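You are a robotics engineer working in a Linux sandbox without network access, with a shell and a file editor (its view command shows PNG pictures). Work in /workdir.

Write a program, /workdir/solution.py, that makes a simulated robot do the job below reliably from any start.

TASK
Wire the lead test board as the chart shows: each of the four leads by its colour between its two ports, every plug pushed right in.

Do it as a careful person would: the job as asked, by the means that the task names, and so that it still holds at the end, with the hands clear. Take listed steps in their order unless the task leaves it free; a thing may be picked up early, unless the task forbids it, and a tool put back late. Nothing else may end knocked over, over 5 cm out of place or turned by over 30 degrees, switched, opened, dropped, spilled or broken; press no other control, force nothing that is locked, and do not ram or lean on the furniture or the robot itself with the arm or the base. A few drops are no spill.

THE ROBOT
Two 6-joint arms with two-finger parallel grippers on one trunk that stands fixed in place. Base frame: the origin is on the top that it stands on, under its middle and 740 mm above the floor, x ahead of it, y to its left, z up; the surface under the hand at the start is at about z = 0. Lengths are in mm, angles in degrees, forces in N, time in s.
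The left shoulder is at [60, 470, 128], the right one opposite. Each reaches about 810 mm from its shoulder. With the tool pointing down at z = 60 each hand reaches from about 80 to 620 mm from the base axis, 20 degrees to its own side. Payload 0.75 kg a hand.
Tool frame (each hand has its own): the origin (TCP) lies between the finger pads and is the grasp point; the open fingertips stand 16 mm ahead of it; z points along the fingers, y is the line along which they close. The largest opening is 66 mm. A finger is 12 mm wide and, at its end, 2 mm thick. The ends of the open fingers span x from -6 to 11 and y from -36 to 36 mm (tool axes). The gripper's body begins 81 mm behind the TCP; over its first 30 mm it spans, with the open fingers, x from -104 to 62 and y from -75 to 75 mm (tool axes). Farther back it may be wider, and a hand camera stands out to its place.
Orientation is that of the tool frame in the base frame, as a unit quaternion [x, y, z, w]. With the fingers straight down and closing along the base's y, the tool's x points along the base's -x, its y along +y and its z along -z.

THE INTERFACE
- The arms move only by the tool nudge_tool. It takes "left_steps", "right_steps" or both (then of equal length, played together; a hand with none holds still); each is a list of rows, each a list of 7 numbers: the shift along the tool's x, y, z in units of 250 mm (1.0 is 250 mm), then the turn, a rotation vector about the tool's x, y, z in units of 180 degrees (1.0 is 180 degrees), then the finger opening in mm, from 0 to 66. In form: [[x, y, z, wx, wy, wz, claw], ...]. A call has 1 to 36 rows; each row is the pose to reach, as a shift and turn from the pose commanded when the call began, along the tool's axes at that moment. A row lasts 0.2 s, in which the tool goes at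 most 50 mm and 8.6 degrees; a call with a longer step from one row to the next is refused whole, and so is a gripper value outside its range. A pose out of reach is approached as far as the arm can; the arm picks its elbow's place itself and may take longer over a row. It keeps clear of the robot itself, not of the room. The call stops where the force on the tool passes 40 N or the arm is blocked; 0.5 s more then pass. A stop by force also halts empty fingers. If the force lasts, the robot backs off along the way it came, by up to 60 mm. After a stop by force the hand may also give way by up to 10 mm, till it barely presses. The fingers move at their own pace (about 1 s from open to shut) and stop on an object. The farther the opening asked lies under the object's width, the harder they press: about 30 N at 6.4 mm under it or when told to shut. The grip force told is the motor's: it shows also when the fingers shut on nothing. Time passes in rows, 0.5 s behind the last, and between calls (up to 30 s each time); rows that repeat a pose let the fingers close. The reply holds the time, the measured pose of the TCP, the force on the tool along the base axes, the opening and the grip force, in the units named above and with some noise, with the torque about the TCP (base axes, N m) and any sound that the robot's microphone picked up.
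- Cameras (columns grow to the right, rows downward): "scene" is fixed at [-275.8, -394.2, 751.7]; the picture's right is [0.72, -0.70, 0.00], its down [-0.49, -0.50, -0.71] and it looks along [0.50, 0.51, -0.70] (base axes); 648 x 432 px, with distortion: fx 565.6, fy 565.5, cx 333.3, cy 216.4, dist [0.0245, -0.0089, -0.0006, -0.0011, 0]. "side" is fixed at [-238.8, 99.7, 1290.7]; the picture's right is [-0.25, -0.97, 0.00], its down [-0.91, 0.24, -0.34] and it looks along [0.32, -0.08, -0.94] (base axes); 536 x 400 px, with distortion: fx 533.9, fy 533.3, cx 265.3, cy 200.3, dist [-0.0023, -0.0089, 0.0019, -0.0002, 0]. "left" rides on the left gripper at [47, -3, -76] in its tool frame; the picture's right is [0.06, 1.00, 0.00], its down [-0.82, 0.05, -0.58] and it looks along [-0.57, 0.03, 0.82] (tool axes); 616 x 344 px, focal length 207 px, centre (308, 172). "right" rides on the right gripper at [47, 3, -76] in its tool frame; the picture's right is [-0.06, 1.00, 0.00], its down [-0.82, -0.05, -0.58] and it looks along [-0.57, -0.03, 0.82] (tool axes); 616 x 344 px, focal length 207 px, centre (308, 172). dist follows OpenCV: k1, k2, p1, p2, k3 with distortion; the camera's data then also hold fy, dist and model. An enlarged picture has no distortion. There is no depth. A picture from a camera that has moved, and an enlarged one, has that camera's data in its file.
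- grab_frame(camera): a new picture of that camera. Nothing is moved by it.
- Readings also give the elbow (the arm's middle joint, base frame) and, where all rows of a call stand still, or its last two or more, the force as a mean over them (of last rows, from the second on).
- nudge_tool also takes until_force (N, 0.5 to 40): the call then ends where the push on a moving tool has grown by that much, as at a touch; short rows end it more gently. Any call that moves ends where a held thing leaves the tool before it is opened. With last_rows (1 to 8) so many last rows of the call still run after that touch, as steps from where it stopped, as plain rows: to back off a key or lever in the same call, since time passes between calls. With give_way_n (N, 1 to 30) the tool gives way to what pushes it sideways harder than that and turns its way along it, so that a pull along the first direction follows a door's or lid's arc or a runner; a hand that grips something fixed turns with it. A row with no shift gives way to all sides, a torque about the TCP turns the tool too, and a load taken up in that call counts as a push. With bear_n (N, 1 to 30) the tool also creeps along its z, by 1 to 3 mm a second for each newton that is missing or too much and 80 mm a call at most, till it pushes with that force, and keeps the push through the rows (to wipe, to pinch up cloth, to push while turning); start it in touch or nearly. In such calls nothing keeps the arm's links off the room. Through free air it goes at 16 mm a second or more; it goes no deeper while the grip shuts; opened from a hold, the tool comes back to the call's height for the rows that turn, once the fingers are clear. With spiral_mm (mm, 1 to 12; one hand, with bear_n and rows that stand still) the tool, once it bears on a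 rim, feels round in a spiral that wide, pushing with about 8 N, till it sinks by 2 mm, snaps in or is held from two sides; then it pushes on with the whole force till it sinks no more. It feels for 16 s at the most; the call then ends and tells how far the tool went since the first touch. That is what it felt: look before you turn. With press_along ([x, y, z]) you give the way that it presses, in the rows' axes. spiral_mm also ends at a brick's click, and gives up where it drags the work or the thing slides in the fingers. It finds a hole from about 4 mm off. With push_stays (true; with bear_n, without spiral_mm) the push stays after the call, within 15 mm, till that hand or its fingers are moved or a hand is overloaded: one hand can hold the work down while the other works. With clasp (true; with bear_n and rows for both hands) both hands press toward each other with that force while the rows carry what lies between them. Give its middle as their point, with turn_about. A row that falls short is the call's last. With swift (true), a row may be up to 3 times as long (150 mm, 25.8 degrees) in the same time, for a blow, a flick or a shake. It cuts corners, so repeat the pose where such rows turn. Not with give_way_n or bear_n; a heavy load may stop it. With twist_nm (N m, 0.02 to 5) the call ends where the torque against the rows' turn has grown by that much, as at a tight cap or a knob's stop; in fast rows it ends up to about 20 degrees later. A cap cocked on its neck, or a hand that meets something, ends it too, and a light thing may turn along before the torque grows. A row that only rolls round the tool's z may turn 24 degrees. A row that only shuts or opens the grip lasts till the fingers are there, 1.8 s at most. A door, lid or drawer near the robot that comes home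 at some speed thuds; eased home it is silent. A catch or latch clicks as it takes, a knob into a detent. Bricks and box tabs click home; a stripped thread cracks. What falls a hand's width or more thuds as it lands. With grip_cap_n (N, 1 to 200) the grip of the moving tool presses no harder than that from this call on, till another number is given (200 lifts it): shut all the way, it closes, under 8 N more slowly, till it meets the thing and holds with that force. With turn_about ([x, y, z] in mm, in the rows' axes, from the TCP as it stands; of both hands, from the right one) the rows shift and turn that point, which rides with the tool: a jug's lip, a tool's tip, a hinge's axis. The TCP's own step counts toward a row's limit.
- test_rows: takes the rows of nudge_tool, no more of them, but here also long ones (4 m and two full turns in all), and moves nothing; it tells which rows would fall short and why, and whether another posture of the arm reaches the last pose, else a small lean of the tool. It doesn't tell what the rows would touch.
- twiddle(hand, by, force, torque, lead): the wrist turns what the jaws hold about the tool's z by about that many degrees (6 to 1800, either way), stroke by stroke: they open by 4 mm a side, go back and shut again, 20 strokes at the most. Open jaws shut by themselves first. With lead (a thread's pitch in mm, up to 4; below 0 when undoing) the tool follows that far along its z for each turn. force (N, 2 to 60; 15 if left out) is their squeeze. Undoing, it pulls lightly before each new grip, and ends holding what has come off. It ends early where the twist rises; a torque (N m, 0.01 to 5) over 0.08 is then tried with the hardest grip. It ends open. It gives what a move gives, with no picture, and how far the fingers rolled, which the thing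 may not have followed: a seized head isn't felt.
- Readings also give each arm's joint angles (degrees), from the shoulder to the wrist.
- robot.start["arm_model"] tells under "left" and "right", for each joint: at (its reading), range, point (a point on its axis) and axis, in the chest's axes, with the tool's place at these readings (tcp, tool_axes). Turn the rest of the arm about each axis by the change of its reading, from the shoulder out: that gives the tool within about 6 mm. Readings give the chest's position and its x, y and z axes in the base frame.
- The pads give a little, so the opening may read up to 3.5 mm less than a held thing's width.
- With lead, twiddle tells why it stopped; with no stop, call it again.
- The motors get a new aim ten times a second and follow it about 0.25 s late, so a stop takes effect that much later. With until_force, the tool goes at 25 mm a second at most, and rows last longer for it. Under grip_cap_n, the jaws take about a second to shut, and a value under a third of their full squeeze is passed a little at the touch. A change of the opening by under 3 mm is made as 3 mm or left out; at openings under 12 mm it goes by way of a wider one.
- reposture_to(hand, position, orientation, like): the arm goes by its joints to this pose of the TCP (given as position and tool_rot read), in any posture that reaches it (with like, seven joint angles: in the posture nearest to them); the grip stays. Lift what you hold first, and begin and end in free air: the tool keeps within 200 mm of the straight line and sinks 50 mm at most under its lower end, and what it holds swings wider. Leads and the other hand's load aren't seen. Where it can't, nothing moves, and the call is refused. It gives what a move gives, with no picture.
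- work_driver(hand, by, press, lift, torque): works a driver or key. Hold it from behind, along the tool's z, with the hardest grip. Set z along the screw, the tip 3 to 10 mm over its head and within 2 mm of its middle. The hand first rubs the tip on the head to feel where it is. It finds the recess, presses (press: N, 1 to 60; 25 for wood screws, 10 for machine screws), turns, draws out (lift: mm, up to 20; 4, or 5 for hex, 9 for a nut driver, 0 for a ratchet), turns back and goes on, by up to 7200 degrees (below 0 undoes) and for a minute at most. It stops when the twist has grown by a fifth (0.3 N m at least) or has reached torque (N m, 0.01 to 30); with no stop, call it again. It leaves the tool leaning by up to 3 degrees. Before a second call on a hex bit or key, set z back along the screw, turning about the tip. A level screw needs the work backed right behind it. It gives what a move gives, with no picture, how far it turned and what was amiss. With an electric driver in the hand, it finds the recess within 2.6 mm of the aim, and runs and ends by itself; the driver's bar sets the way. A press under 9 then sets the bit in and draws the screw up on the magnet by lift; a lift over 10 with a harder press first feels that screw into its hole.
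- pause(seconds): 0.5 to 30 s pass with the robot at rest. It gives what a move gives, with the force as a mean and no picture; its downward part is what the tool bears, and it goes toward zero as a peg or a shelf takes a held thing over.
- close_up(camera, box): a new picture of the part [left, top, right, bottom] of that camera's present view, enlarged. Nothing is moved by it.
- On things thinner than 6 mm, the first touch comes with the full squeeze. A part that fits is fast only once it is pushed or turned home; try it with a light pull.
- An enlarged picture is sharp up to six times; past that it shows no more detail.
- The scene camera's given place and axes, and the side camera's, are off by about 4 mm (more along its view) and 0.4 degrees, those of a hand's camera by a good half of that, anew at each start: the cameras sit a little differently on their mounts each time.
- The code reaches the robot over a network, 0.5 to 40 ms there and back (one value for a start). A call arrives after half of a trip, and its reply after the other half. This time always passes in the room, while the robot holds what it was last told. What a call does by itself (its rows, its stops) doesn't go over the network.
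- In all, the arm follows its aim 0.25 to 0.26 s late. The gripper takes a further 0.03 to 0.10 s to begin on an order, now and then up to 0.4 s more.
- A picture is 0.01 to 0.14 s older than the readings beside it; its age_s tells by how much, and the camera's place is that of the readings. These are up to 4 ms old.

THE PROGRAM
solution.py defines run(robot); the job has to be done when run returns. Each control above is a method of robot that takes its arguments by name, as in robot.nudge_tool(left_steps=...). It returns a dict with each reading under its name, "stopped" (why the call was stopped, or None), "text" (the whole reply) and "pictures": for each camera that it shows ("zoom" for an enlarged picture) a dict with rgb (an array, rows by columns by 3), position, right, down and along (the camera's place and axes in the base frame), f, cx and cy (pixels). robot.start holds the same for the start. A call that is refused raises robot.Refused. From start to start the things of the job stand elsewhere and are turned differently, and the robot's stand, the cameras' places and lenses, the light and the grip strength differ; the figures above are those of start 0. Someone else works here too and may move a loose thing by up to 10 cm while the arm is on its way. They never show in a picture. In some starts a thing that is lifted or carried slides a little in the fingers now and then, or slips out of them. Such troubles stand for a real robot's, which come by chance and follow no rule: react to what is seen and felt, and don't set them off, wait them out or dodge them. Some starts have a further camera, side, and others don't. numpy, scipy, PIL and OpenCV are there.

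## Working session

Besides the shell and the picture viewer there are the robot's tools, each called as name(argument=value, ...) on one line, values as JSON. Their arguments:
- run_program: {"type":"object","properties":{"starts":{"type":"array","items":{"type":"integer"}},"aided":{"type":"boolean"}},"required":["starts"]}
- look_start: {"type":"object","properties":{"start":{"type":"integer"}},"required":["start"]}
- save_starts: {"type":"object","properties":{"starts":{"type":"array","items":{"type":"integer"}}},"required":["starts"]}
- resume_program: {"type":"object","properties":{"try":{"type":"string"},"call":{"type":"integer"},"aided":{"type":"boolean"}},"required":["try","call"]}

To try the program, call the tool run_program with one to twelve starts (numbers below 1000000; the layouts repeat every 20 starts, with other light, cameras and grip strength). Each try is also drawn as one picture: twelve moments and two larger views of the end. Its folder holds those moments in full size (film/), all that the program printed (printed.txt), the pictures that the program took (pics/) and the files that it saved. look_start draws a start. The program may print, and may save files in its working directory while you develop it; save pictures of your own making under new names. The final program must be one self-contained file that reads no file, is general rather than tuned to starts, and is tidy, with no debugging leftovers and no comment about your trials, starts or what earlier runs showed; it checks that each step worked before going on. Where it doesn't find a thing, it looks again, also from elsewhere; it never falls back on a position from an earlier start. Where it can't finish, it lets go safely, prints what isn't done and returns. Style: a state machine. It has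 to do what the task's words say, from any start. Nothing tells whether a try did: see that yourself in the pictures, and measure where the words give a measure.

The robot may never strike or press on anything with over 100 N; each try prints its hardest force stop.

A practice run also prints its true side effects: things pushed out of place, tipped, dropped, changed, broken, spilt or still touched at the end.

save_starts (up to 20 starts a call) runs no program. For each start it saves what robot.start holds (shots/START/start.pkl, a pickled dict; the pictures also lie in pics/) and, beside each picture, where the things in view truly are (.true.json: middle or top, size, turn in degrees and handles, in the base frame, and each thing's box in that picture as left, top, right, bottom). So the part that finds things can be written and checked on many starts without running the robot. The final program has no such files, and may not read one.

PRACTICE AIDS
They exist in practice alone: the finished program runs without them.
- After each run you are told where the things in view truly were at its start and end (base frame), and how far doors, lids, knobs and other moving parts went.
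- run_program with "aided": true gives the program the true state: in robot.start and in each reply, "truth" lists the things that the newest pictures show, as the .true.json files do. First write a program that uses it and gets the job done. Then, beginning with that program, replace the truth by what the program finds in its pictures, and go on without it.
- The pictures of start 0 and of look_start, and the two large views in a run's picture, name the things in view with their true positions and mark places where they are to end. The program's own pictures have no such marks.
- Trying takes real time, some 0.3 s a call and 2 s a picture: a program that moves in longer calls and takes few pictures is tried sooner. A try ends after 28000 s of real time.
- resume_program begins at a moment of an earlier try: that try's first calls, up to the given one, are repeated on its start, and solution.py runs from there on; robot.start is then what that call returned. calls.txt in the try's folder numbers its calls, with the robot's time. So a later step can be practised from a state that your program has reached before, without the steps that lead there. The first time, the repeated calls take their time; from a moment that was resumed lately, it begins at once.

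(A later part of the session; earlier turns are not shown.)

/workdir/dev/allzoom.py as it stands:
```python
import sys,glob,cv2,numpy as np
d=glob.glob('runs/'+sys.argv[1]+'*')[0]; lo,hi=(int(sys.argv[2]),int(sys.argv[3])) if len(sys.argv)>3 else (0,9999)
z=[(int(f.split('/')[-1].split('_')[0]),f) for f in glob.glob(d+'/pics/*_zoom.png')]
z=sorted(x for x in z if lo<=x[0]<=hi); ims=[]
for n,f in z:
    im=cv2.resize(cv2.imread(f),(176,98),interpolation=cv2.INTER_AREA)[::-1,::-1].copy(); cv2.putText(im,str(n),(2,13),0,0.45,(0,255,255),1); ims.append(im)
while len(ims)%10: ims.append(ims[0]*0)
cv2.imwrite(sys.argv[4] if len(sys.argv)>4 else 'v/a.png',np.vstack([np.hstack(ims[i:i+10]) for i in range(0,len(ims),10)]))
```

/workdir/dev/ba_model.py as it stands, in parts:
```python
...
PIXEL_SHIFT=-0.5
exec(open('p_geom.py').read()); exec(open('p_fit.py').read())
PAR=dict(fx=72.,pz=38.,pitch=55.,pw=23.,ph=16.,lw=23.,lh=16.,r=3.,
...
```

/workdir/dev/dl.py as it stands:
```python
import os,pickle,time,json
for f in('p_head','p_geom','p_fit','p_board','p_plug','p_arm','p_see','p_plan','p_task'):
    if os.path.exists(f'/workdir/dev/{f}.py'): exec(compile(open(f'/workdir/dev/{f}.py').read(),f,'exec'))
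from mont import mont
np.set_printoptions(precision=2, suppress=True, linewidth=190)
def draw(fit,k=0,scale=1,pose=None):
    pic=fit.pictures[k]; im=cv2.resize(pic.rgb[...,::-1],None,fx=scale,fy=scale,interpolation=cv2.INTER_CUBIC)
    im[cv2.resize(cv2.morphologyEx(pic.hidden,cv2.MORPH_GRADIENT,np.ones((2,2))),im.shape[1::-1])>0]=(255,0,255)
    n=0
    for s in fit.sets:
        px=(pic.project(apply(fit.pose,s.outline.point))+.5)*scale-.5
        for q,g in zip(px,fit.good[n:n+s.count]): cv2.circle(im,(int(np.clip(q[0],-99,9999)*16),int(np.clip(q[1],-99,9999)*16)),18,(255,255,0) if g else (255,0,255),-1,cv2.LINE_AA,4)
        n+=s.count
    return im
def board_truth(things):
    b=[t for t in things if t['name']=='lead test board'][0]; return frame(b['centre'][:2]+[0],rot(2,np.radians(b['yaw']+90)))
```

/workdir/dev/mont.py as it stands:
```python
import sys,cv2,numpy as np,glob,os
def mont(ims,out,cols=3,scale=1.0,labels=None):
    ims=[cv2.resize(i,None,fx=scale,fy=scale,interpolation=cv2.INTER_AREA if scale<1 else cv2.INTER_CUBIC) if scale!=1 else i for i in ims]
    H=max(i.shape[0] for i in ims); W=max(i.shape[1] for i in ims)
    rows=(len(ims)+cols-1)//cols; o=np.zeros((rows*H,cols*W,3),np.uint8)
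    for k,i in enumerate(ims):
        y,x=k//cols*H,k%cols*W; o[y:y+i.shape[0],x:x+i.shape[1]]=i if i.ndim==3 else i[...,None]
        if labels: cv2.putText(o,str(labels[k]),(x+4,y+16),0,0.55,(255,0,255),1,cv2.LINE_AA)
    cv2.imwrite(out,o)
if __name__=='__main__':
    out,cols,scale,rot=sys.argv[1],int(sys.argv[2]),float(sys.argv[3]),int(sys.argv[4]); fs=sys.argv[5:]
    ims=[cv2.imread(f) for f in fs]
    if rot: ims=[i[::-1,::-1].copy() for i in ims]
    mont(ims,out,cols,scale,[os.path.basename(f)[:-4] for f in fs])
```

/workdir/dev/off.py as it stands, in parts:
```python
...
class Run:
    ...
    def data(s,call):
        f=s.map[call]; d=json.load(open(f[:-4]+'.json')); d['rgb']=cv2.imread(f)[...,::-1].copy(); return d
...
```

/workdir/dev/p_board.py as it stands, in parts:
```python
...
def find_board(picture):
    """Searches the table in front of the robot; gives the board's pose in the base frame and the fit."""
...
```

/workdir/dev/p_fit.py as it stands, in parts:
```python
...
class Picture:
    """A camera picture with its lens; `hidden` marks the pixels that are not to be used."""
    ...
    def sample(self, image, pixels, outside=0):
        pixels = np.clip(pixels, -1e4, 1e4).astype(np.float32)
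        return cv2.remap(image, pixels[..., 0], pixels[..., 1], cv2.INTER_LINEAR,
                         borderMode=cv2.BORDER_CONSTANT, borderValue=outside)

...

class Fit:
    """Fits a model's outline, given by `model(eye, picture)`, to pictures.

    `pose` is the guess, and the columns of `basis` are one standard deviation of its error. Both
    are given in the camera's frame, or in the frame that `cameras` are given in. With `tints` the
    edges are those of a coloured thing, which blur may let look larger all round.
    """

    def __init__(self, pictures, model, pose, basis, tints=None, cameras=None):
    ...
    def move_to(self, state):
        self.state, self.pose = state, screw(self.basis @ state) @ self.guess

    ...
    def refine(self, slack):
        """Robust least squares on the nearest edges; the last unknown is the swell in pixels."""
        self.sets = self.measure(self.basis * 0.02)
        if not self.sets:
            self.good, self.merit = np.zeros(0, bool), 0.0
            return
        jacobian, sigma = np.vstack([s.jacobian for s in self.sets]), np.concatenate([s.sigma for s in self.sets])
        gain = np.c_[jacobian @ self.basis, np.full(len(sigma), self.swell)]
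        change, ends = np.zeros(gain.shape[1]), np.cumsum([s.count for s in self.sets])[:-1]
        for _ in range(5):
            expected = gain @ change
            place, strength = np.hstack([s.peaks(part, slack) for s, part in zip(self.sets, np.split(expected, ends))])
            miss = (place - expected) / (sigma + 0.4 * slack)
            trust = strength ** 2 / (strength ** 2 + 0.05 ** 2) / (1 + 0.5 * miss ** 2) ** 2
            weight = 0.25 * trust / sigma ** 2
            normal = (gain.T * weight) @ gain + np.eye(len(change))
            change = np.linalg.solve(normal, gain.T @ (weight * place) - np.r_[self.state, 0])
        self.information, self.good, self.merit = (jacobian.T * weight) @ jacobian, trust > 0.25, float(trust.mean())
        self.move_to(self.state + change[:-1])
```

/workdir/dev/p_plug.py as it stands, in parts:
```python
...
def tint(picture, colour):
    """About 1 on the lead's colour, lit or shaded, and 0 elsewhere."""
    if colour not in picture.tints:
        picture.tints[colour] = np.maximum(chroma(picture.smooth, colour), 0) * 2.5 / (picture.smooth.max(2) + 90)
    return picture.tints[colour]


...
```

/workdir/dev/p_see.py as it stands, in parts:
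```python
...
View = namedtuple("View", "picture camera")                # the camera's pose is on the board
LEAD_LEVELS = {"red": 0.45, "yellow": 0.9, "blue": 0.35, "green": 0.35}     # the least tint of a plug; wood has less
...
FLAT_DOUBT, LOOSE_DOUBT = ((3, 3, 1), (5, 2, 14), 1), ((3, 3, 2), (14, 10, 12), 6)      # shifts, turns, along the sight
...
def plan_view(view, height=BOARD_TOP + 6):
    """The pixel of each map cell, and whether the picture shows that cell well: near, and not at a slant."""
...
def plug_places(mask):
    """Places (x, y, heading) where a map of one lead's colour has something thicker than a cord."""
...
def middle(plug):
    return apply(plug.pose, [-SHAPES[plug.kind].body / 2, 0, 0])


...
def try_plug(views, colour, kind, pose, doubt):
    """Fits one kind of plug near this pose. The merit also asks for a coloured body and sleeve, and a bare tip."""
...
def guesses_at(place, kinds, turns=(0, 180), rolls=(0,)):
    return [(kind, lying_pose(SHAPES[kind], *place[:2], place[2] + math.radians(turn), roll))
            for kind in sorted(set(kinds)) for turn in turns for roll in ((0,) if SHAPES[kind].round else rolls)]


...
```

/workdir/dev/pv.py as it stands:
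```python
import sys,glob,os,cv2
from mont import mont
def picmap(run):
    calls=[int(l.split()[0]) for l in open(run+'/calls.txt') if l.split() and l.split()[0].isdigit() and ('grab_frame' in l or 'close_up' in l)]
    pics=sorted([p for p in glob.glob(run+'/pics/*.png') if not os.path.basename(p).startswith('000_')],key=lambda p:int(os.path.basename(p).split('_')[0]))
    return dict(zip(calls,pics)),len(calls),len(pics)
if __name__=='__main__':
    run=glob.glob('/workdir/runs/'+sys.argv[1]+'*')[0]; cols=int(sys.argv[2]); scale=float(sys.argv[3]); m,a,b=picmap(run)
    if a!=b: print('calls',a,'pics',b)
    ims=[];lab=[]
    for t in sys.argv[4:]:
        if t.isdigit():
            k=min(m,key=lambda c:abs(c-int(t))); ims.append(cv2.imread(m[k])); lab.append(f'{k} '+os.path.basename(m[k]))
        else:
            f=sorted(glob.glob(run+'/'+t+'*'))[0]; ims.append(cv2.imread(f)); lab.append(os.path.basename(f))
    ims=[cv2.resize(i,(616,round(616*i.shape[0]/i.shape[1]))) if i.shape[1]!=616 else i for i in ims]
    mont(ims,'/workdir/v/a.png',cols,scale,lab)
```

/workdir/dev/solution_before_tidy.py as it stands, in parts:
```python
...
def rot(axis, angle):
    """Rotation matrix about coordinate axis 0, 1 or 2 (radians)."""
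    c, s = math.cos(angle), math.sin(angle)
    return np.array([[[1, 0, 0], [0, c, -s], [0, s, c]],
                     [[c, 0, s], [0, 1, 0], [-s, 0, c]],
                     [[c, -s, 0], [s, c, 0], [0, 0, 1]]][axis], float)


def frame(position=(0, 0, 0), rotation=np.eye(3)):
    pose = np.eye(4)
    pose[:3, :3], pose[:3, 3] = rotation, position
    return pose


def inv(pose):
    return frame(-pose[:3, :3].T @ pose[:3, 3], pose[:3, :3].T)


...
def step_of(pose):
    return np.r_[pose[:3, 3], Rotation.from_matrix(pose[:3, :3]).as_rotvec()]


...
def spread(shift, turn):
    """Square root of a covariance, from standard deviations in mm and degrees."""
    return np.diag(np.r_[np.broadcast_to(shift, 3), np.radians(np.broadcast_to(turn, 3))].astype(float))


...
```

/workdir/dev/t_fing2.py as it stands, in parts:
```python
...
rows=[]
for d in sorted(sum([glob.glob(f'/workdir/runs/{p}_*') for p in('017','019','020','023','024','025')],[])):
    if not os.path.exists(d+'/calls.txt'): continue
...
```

View /workdir/v/c.png

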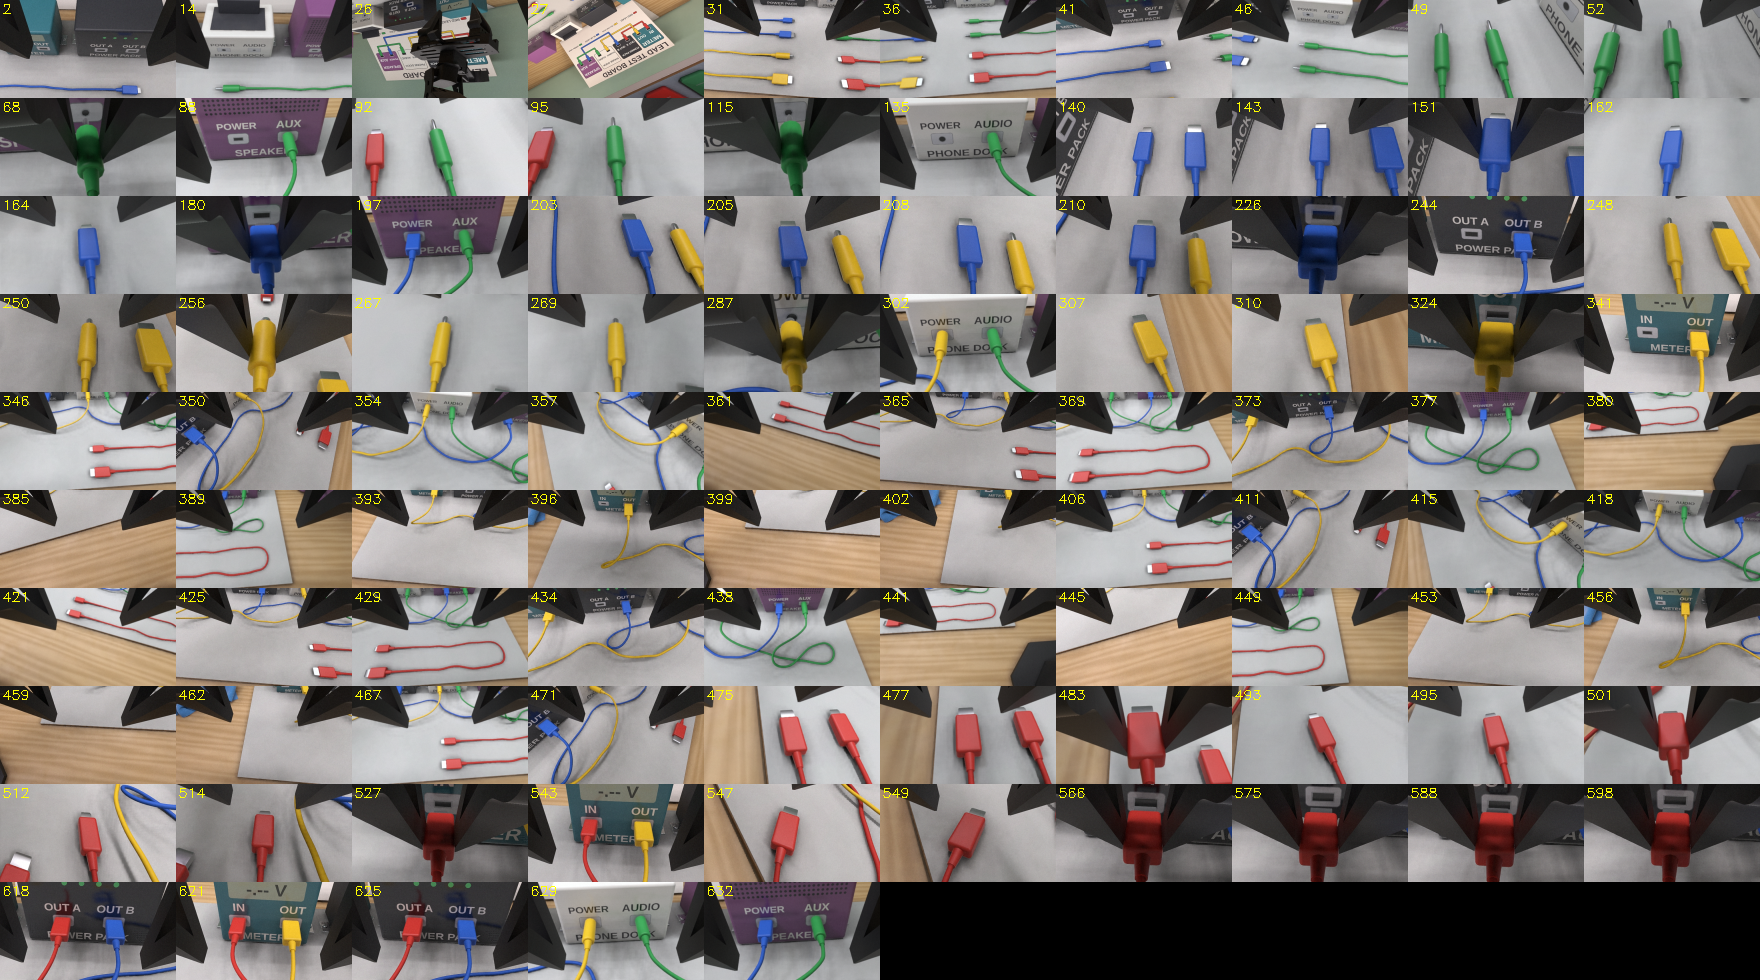

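```bash
cd /workdir/dev; cat off.py; cat trace.py | head -120; ls ../runs/030_start309/pics | awk -F_ '$1>=343 && $1<=352 || $1>=29 && $1<=47' | grep png
```

```text
# offline access to a run: job state from checkpoints, pictures by call number
exec(open('/workdir/dev/dl.py').read())
import glob,gzip,pickle as _pk
from pv import picmap
_t=open('/workdir/dev/trace.py').read(); exec(_t[_t.index('def _flat'):_t.index('def _state(name)')])
_t=open('/workdir/dev/dbg.py').read(); exec(_t[_t.index('def sd'):_t.index('class Spy')]); exec(_t[_t.index('def draw'):_t.index('def show')])
class Run:
    def __init__(s,name):
        s.dir=glob.glob('/workdir/runs/'+name+'*')[0]; s.map=picmap(s.dir)[0]
    def data(s,call):
        f=s.map[call]; d=json.load(open(f[:-4]+'.json')); d['rgb']=cv2.imread(f)[...,::-1].copy(); return d
    def job(s,call):
        f=[c for c in sorted(glob.glob(s.dir+'/c0*.pkl')) if int(os.path.basename(c)[1:5])<=call][-1]
        class R: start={'pictures':pickle.load(open(s.dir+'/start.pkl','rb'))}; Refused=ValueError
        return restore(f,R)[0]
    def pic(s,j,side,wide,width,*others):
        """sets the arm at the wide picture's place; gives the pictures"""
        arm=j.rig.arms[side=='right']; ps=[Picture(s.data(c)) for c in (wide,*others)]
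        arm.joints=arm.solve(ps[0].pose@inv(arm.mount)); arm.width=width
        for p in ps: arm.mask_fingers(p)
        return arm,ps


def _wrap(cls,name,after):
    f=getattr(cls,name)
    def g(self,*a,**k):
        t=_tm.time(); r=f(self,*a,**k); after(self,r,*a,**k); return r
    setattr(cls,name,g)
def _pl(p):
    x,y,z=middle(p); pitch,roll=np.degrees(np.arcsin(p.pose[2,0])),roll_of(p.pose)
    return f'{p.colour} {p.kind} ({x:.0f},{y:.0f},{z:.0f}) {np.degrees(heading(p.pose)):.0f}'+(f' p{pitch:.0f} r{roll:.0f}' if abs(pitch)+abs(roll)>1 else '')+f' m{p.merit:.2f}'
def _flat(x):
    if isinstance(x,Arm): return ('@arm',x.side)
    if isinstance(x,Port): return ('@port',x.name)
    if isinstance(x,Plug): return ('@plug',*x)
    if isinstance(x,Grasp): return ('@grasp',x.arm.side,*x[1:])
    if isinstance(x,Counter): return ('@counter',[(_flat(k),v) for k,v in x.items()])
    if isinstance(x,dict): return ('@dict',[(_flat(k),_flat(v)) for k,v in x.items()])
    if isinstance(x,np.ndarray) and x.dtype==bool: return ('@bits',np.packbits(x),x.shape)
    if type(x) in(list,tuple,set): return ('@'+type(x).__name__,[_flat(v) for v in x])
    return x
def _unflat(x,arms):
    if type(x) is not tuple: return x
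    k=x[0]; u=lambda v:_unflat(v,arms)
    if k=='@arm': return arms[x[1]]
    if k=='@port': return [p for p in PORTS if p.name==x[1]][0]
    if k=='@plug': return Plug(*(x[1:]+(0.8,))[:4])
    if k=='@grasp': return Grasp(arms[x[1]],*(x[2:]+(0,0,0))[:len(Grasp._fields)-1])
    if k=='@counter': return Counter({u(a):b for a,b in x[1]})
    if k=='@dict': return {u(a):u(b) for a,b in x[1]}
    if k=='@bits': return np.unpackbits(x[1])[:np.prod(x[2])].reshape(x[2]).astype(bool)
    return {'@list':list,'@tuple':tuple,'@set':set}[k](u(v) for v in x[1])
def _checkpoint(j,state):
    f=lambda o,skip:{k:_flat(v) for k,v in o.__dict__.items() if k not in skip}
    rep={k:v for k,v in j.rig.reply.items() if k not in('pictures','truth')}
    d=dict(state=state.name,job=f(j,('robot','rig','layout')),rig=f(j.rig,('robot','reply')),reply=rep,layout=f(j.layout,()),arms={a.side:f(a,('rig',)) for a in j.rig.arms})
    import gzip; _pk.dump(d,gzip.open(f'c{_N[0]:04d}_{state.name}.pkl','wb',1))
def restore(path,robot):
    import gzip; d=_pk.load(gzip.open(path)); arms={s:Arm.__new__(Arm) for s in('left','right')}
    j=Job(robot); j.rig=Rig.__new__(Rig); j.layout=Layout.__new__(Layout); j.rig.robot=robot; j.rig.reply=d['reply']
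    for o,k in((j,d['job']),(j.rig,d['rig']),(j.layout,d['layout']),*[(arms[s],d['arms'][s]) for s in arms]):
        o.__dict__.update({a:_unflat(b,arms) for a,b in k.items()})
    for a in arms.values(): a.rig=j.rig
    return j,State[d['state']]
def _hp(h): return f'{h[:3,3].round(0)} z{h[:3,2]}'
def _state(name):
    def after(j,r):
        x=''
        if name in('survey',): x=[_pl(p) for p in j.layout.lying]
        if name=='choose' and r.name=='SURVEY': x=j.port.name
        if name in('choose','approach') and r.name in('APPROACH','GRASP'): x=f'{j.port.name} {_pl(j.plug)} {j.plan.arm.side} direct={j.plan.direct} {_hp(j.plan.hand)}'
        if name=='grasp': x=f'w {j.arm.width} grip {j.rig.reply[j.arm.side+"_grip_force"]}'
        if name=='hold_board' and j.holder: x=f'{j.holder.where(j.holder.hand@frame(FINGERTIP))[:3,3]} F {j.holder.force}'
        if name=='read_chart': x=list(j.chart.values())
        if name=='set_down' and j.layout.lying: x=_pl(j.layout.lying[-1])
        L(f'== {name} -> {r.name}',x,f't={j.rig.reply["time_s"] if j.rig else 0}')
        if r.name in('CHOOSE','SET_DOWN','AIM','INSPECT') and j.rig: _checkpoint(j,r)
        if _N[0]>LIMIT: L('CALL LIMIT'); raise SystemExit
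    _wrap(Job,name,after)
LIMIT=700
for _s in State:
    if _s is not State.DONE: _state(_s.name.lower())
_wrap(Job,'push_with',lambda j,r,F: L('    push',F,j.tip(),j.arm.force,j.holder and j.holder.force[2]))
def _nom(j): return inv(grasp_pose(j.shape,20))
_wrap(Job,'see_held',lambda j,r,p: (L('    held',r,sd(inv(j.arm.hand@_nom(j))@j.held),_LAST[-2].merit,_LAST[-1].merit,_LAST[-2].surprise),show('held',draw(_LAST[-2]))))
_wrap(Job,'see_ports',lambda j,r,a,ps,*k: ([L('    port',p.name,T is not None and sd(T),_LAST[-1].merit) for p,T in r.items()],show('port',draw(_LAST[-1]))))
_wrap(Arm,'see_board',lambda a,r,ps: r or (L('    board',a.side,r),r is False and show('noboard',ps[0].rgb[...,::-1])))
_wrap(Arm,'move',lambda a,r,g,p,*x,**k: r or L('    move short',a.side,a.where(p)[:3,3]-g[-1][:3,3]))
_wrap(Arm,'lower',lambda a,r,g: L('    lower',r,a.where(a.hand)[:3,3]-g[:3,3]))
_wrap(Rig,'loosen',lambda a,r,sh,*k: sh>2 and _N[0]>2 and L('    loosen',sh,k))
_LAST=[]; _fp=fit_plug
def fit_plug(*a):
    f=_fp(*a); _LAST.append(f); del _LAST[:-2]; return f
_mp=measure_plug
def measure_plug(views,plug,*a):
    r=_mp(views,plug,*a); L('    measured',_pl(r)); f=_fp(views[-1:],r.colour,SHAPES[r.kind],r.pose,spread(.01,.001)); show('seen',draw(f)); return r
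_press=Arm.press
def _p2(a,g,p,F):
    r=_press(a,g,p,F)
    if F[0]==3: L('    touch',_J[0].tip())
    return r
Arm.press=_p2; _J=[]
def run(robot):
    try:
        if globals().get('RESUME'):
            j,st=restore(RESUME,Spy(robot)); _N[0]=int(RESUME.split('/')[-1][1:5]); _J.append(j)
            robot.start['pictures']={**_pk.load(open(RESUME.rsplit('/',1)[0]+'/start.pkl','rb'))}
        else: j,st=Job(Spy(robot)),State.FIND_BOARD; _J.append(j)
        _pk.dump(robot.start['pictures'],open('start.pkl','wb'))
        j.run(st)
    except SystemExit: print('call limit')
    L('cpu',_tm.process_time(),dict((k[0]+' '+getattr(k[1],'name',''),v) for k,v in j.tries.items() if v>dict(stroke=6,approach=3).get(k[0],1)))
030_left.png
031_zoom.png
035_right.png
036_zoom.png
040_left.png
041_zoom.png
045_right.png
046_zoom.png
345_right.png
346_zoom.png
349_left.png
350_zoom.png
```

View /workdir/runs/030_start309/pics/346_zoom.png

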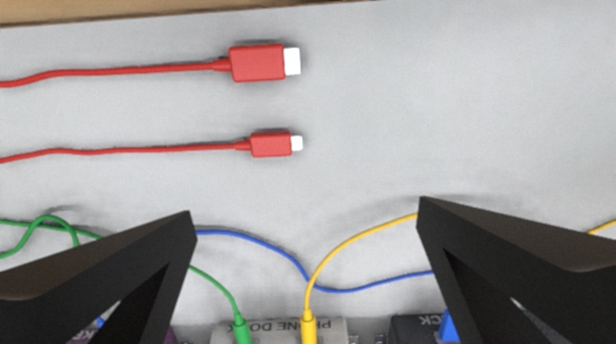

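```bash
cd /workdir/dev; cat dl.py | head -20; cat > t_309.py <<'EOF'
exec(open('/workdir/dev/off.py').read())
r=Run('030_start309')
board=frame((361,-40,0),rot(2,math.radians(-0.6)))
def cam(wide):
    p=Picture(r.data(wide)); pose=inv(p.pose)@board
    f=Fit([p],board_outline,pose,spread(8,3))
    f=Fit([p],board_outline,f.pose,spread(2,0.7))
    print('  board',wide,f.support,f.matched,step_of(inv(pose)@f.pose).round(2))
    return p,inv(f.pose)
for wide,z in((30,31),(35,36),(345,346),(349,350),(364,365),(368,369),(405,406),(466,467),(470,471)):
    try: p,c=cam(wide)
    except Exception as e: print(wide,e); continue
    q=Picture(r.data(z)); v=View(q,c@inv(p.pose)@q.pose)
    pixels,shown=plan_view(v); level=q.sample(tint(q,'red'),pixels)*shown
    for place in plug_places(level>LEAD_LEVELS['red']):
        ps=[try_plug([v],'red',*g,FLAT_DOUBT) for g in guesses_at(place,['wide','narrow'])]
        print(z,np.round(place,1),[(x.kind,round(x.merit,2),middle(x).round(0).tolist()) for x in ps])
EOF
python t_309.py
```

```text
import os,pickle,time,json
for f in('p_head','p_geom','p_fit','p_board','p_plug','p_arm','p_see','p_plan','p_task'):
    if os.path.exists(f'/workdir/dev/{f}.py'): exec(compile(open(f'/workdir/dev/{f}.py').read(),f,'exec'))
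from mont import mont
np.set_printoptions(precision=2, suppress=True, linewidth=190)
def draw(fit,k=0,scale=1,pose=None):
    pic=fit.pictures[k]; im=cv2.resize(pic.rgb[...,::-1],None,fx=scale,fy=scale,interpolation=cv2.INTER_CUBIC)
    im[cv2.resize(cv2.morphologyEx(pic.hidden,cv2.MORPH_GRADIENT,np.ones((2,2))),im.shape[1::-1])>0]=(255,0,255)
    n=0
    for s in fit.sets:
        px=(pic.project(apply(fit.pose,s.outline.point))+.5)*scale-.5
        for q,g in zip(px,fit.good[n:n+s.count]): cv2.circle(im,(int(np.clip(q[0],-99,9999)*16),int(np.clip(q[1],-99,9999)*16)),18,(255,255,0) if g else (255,0,255),-1,cv2.LINE_AA,4)
        n+=s.count
    return im
def board_truth(things):
    b=[t for t in things if t['name']=='lead test board'][0]; return frame(b['centre'][:2]+[0],rot(2,np.radians(b['yaw']+90)))
  board 30 0.65 104 [-6.44  4.74 -4.74  0.05  0.03 -0.03]Traceback (most recent call last):
  File "/workdir/dev/t_309.py", line 13, in <module>
    q=Picture(r.data(z)); v=View(q,c@inv(p.pose)@q.pose)
              ~~~~~~^^^
  File "<string>", line 11, in data
KeyError: 31
```

```bash
cd /workdir/dev; cat pv.py; sed -i 's|^r=Run.*|r=Run("030_start309"); r.map={int(os.path.basename(f).split("_")[0]):f for f in glob.glob(r.dir+"/pics/*.png")}|' t_309.py; python t_309.py
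```

```text
import sys,glob,os,cv2
from mont import mont
def picmap(run):
    calls=[int(l.split()[0]) for l in open(run+'/calls.txt') if l.split() and l.split()[0].isdigit() and ('grab_frame' in l or 'close_up' in l)]
    pics=sorted([p for p in glob.glob(run+'/pics/*.png') if not os.path.basename(p).startswith('000_')],key=lambda p:int(os.path.basename(p).split('_')[0]))
    return dict(zip(calls,pics)),len(calls),len(pics)
if __name__=='__main__':
    run=glob.glob('/workdir/runs/'+sys.argv[1]+'*')[0]; cols=int(sys.argv[2]); scale=float(sys.argv[3]); m,a,b=picmap(run)
    if a!=b: print('calls',a,'pics',b)
    ims=[];lab=[]
    for t in sys.argv[4:]:
        if t.isdigit():
            k=min(m,key=lambda c:abs(c-int(t))); ims.append(cv2.imread(m[k])); lab.append(f'{k} '+os.path.basename(m[k]))
        else:
            f=sorted(glob.glob(run+'/'+t+'*'))[0]; ims.append(cv2.imread(f)); lab.append(os.path.basename(f))
    ims=[cv2.resize(i,(616,round(616*i.shape[0]/i.shape[1]))) if i.shape[1]!=616 else i for i in ims]
    mont(ims,'/workdir/v/a.png',cols,scale,lab)
  board 30 0.7085714285714285 248 [ 7.72 -5.15  5.49 -0.01 -0.04  0.02]
31 [-130.5  -72.2    1.6] [('narrow', np.float64(0.9), [-131.0, -73.0, 13.0]), ('narrow', np.float64(0.56), [-130.0, -72.0, 13.0]), ('wide', np.float64(0.87), [-130.0, -73.0, 13.0]), ('wide', np.float64(0.61), [-131.0, -71.0, 13.0])]
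31 [-86.4 -70.1   1.6] [('narrow', np.float64(0.89), [-86.0, -69.0, 13.0]), ('narrow', np.float64(0.54), [-86.0, -69.0, 13.0]), ('wide', np.float64(0.84), [-87.0, -72.0, 13.0]), ('wide', np.float64(0.48), [-86.0, -69.0, 13.0])]
  board 35 0.598314606741573 213 [-6.58  5.09 -4.41  0.05  0.03 -0.03]
36 [-130.5  -71.9    1.6] [('narrow', np.float64(0.98), [-130.0, -70.0, 13.0]), ('narrow', np.float64(0.58), [-130.0, -72.0, 13.0]), ('wide', np.float64(0.97), [-130.0, -71.0, 13.0]), ('wide', np.float64(0.61), [-130.0, -71.0, 13.0])]
36 [-86.4 -69.9   1.6] [('narrow', np.float64(0.94), [-86.0, -69.0, 13.0]), ('narrow', np.float64(0.55), [-86.0, -69.0, 13.0]), ('wide', np.float64(0.84), [-86.0, -70.0, 13.0]), ('wide', np.float64(0.58), [-86.0, -68.0, 13.0])]
  board 345 0.5070422535211268 180 [-5.84  4.64 -3.6   0.05  0.03 -0.03]
346 [-131.   -71.2    1.6] [('narrow', np.float64(0.98), [-131.0, -70.0, 13.0]), ('narrow', np.float64(0.56), [-131.0, -72.0, 13.0]), ('wide', np.float64(0.95), [-131.0, -71.0, 13.0]), ('wide', np.float64(0.62), [-131.0, -71.0, 13.0])]
346 [-87.1 -69.3   1.6] [('narrow', np.float64(0.92), [-87.0, -69.0, 13.0]), ('narrow', np.float64(0.55), [-87.0, -69.0, 13.0]), ('wide', np.float64(0.84), [-87.0, -70.0, 13.0]), ('wide', np.float64(0.49), [-87.0, -70.0, 13.0])]
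  board 349 0.7111913357400722 197 [ 3.   -7.91  3.85 -0.01 -0.04  0.03]
350 [-131.2  -72.4    1.5] [('narrow', np.float64(0.9), [-131.0, -73.0, 13.0]), ('narrow', np.float64(0.61), [-131.0, -72.0, 13.0]), ('wide', np.float64(0.87), [-131.0, -71.0, 13.0]), ('wide', np.float64(0.63), [-131.0, -71.0, 13.0])]
  board 364 0.6647398843930635 230 [ 8.15 -5.27  6.72 -0.01 -0.04  0.03]
365 [-131.4  -71.7    1.6] [('narrow', np.float64(0.88), [-131.0, -72.0, 13.0]), ('narrow', np.float64(0.6), [-131.0, -71.0, 13.0]), ('wide', np.float64(0.85), [-131.0, -73.0, 13.0]), ('wide', np.float64(0.61), [-131.0, -70.0, 13.0])]
365 [-87.3 -69.3   1.6] [('narrow', np.float64(0.86), [-87.0, -68.0, 13.0]), ('narrow', np.float64(0.54), [-87.0, -68.0, 13.0]), ('wide', np.float64(0.83), [-87.0, -71.0, 13.0]), ('wide', np.float64(0.44), [-87.0, -68.0, 13.0])]
  board 368 0.5649122807017544 161 [ 1.44  5.22  4.95  0.05  0.02 -0.04]
369 [-131.4  -71.3    1.6] [('narrow', np.float64(1.0), [-131.0, -70.0, 13.0]), ('narrow', np.float64(0.68), [-131.0, -71.0, 13.0]), ('wide', np.float64(0.91), [-131.0, -70.0, 13.0]), ('wide', np.float64(0.6), [-131.0, -70.0, 13.0])]
369 [-87.5 -69.5   1.5] [('narrow', np.float64(0.88), [-87.0, -68.0, 13.0]), ('narrow', np.float64(0.57), [-87.0, -68.0, 13.0]), ('wide', np.float64(0.8), [-87.0, -70.0, 13.0]), ('wide', np.float64(0.44), [-87.0, -68.0, 13.0])]
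  board 405 0.5184135977337111 183 [-5.52  4.23 -3.73  0.05  0.03 -0.03]
406 [-131.4  -71.     1.6] [('narrow', np.float64(0.95), [-131.0, -70.0, 13.0]), ('narrow', np.float64(0.58), [-131.0, -71.0, 13.0]), ('wide', np.float64(0.93), [-131.0, -71.0, 13.0]), ('wide', np.float64(0.61), [-131.0, -71.0, 13.0])]
406 [-87.4 -69.4   1.6] [('narrow', np.float64(0.92), [-87.0, -69.0, 13.0]), ('narrow', np.float64(0.55), [-87.0, -68.0, 13.0]), ('wide', np.float64(0.83), [-87.0, -70.0, 13.0]), ('wide', np.float64(0.46), [-86.0, -67.0, 13.0])]
  board 466 0.5335195530726257 191 [-5.74  4.74 -3.67  0.05  0.03 -0.03]
467 [-131.   -71.7    1.6] [('narrow', np.float64(0.95), [-131.0, -70.0, 13.0]), ('narrow', np.float64(0.61), [-131.0, -72.0, 13.0]), ('wide', np.float64(0.93), [-131.0, -71.0, 13.0]), ('wide', np.float64(0.61), [-131.0, -71.0, 13.0])]
467 [-86.8 -69.6   1.5] [('narrow', np.float64(0.92), [-87.0, -69.0, 13.0]), ('narrow', np.float64(0.56), [-87.0, -69.0, 13.0]), ('wide', np.float64(0.84), [-87.0, -70.0, 13.0]), ('wide', np.float64(0.52), [-86.0, -68.0, 13.0])]
  board 470 0.762589928057554 212 [ 3.2  -8.07  3.81 -0.01 -0.04  0.03]
471 [-131.1  -71.8    1.5] [('narrow', np.float64(0.9), [-131.0, -73.0, 13.0]), ('narrow', np.float64(0.59), [-132.0, -71.0, 13.0]), ('wide', np.float64(0.9), [-131.0, -71.0, 13.0]), ('wide', np.float64(0.65), [-131.0, -70.0, 13.0])]
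```

```bash
cd /workdir/dev; cat > t_kind.py <<'EOF'
exec(open('/workdir/dev/off.py').read())
import sys
from multiprocessing import Pool
_ref=Fit.refine
src=open('p_fit.py').read(); src=src[src.index('class Fit:'):]
if 'self.swollen' not in src:
    exec(src.replace("self.move_to(self.state + change[:-1])","self.swollen=self.swell*change[-1]; self.move_to(self.state + change[:-1])"))
_fp=fit_plug; LAST=[]
def fit_plug(*a):
    f=_fp(*a); LAST[:]=[f]; return f
TRUE={'red':{-131:'wide',-87:'narrow'},'yellow':{-131:'wide',-87:'barrel'},'blue':{-35:'wide',9:'narrow'}}
def one(d):
    r=Run(os.path.basename(d)); r.map={int(os.path.basename(f).split("_")[0]):f for f in glob.glob(r.dir+"/pics/*.png") if not os.path.basename(f).startswith('000')}
    board=find_board(Picture(r.data(1)))[0]; out=[]
    zs=[k for k in sorted(r.map) if 26<k<60 and 'zoom' in r.map[k] and k-1 in r.map and ('left' in r.map[k-1] or 'right' in r.map[k-1]) and abs(r.data(k)['f']/r.data(k-1)['f']-1.7)<0.05][:4]
    for z in zs:
        p=Picture(r.data(z-1)); pose=inv(p.pose)@board
        f=Fit([p],board_outline,pose,spread(8,3)); f=Fit([p],board_outline,f.pose,spread(2,0.7)); c=inv(f.pose)
        q=Picture(r.data(z)); v=View(q,c@inv(p.pose)@q.pose)
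        pixels,shown=plan_view(v)
        for col in TRUE:
            level=q.sample(tint(q,col),pixels)*shown
            for place in plug_places(level>LEAD_LEVELS[col]):
                t=[k for x,k in TRUE[col].items() if abs(place[0]-x)<8]
                if not t or abs(abs(place[1])-71)>10: continue
                res={}
                for kind in TRUE[col].values():
                    b=[]
                    for g in guesses_at(place,[kind]):
                        x=try_plug([v],col,*g,FLAT_DOUBT); b.append((x.merit,getattr(LAST[0],'swollen',0)))
                    res[kind]=max(b)
                o=[k for k in res if k!=t[0]][0]
                out.append((d,z,col,t[0],*res[t[0]],*res[o]))
    return out
if __name__=='__main__':
    ds=sorted(sum((glob.glob(f'/workdir/runs/{p}_*') for p in sys.argv[1:]),[]))
    with Pool(os.cpu_count()) as P: R=sum(P.map(one,ds),[])
    pickle.dump(R,open('kinds.pkl','wb'))
    for col in TRUE:
        for k in TRUE[col].values():
            a=np.array([x[4:] for x in R if x[2]==col and x[3]==k])
            print(col,k,len(a),'wrong',(a[:,2]>a[:,0]).sum(),'true merit',np.percentile(a[:,0],[0,10,50]).round(2),'margin',np.percentile(a[:,0]-a[:,2],[0,10,50]).round(2),'swell true',np.percentile(a[:,1],[0,10,50,90,100]).round(1),'other',np.percentile(a[:,3],[0,10,50,90,100]).round(1))
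EOF
nproc; export OMP_NUM_THREADS=1 OPENBLAS_NUM_THREADS=1; time python t_kind.py 029 030 031; cd ..; python dev/allzoom.py 030_start300 0 9999 v/c.png; python dev/allzoom.py 030_start304 0 9999 v/d.png
```

```text
2
red wide 71 wrong 34 true merit [0.8  0.85 0.9 ] margin [-0.11 -0.04  0.01] swell true [-0.9 -0.8 -0.5 -0.2 -0.1] other [1.5 1.6 1.6 1.7 1.7]
red narrow 71 wrong 1 true merit [0.81 0.89 0.94] margin [-0.    0.04  0.1 ] swell true [-1.  -0.5 -0.3 -0.1 -0.1] other [-1.8 -1.7 -1.7 -1.7 -1.6]
yellow wide 69 wrong 0 true merit [0.8  0.82 0.89] margin [0.27 0.37 0.49] swell true [-0.5 -0.4 -0.3  0.   0.2] other [-0.8 -0.4  0.3  0.8  1.5]
yellow barrel 70 wrong 0 true merit [0.92 0.93 0.97] margin [0.38 0.42 0.48] swell true [-0.2 -0.1  0.   0.2  0.2] other [-1.8 -1.5 -1.2 -0.5  0.6]
blue wide 60 wrong 17 true merit [0.03 0.36 0.97] margin [-0.32 -0.05  0.05] swell true [-1.6 -0.9 -0.2 -0.1  0.2] other [-1.6 -0.7  1.5  1.5  1.7]
blue narrow 44 wrong 6 true merit [0.73 0.91 0.98] margin [-0.12 -0.01  0.08] swell true [-0.7 -0.4 -0.2 -0.1 -0.1] other [-1.7 -1.6 -1.6 -1.5 -1.2]
real	1m10.613s
user	1m59.880s
sys	0m5.725s
```

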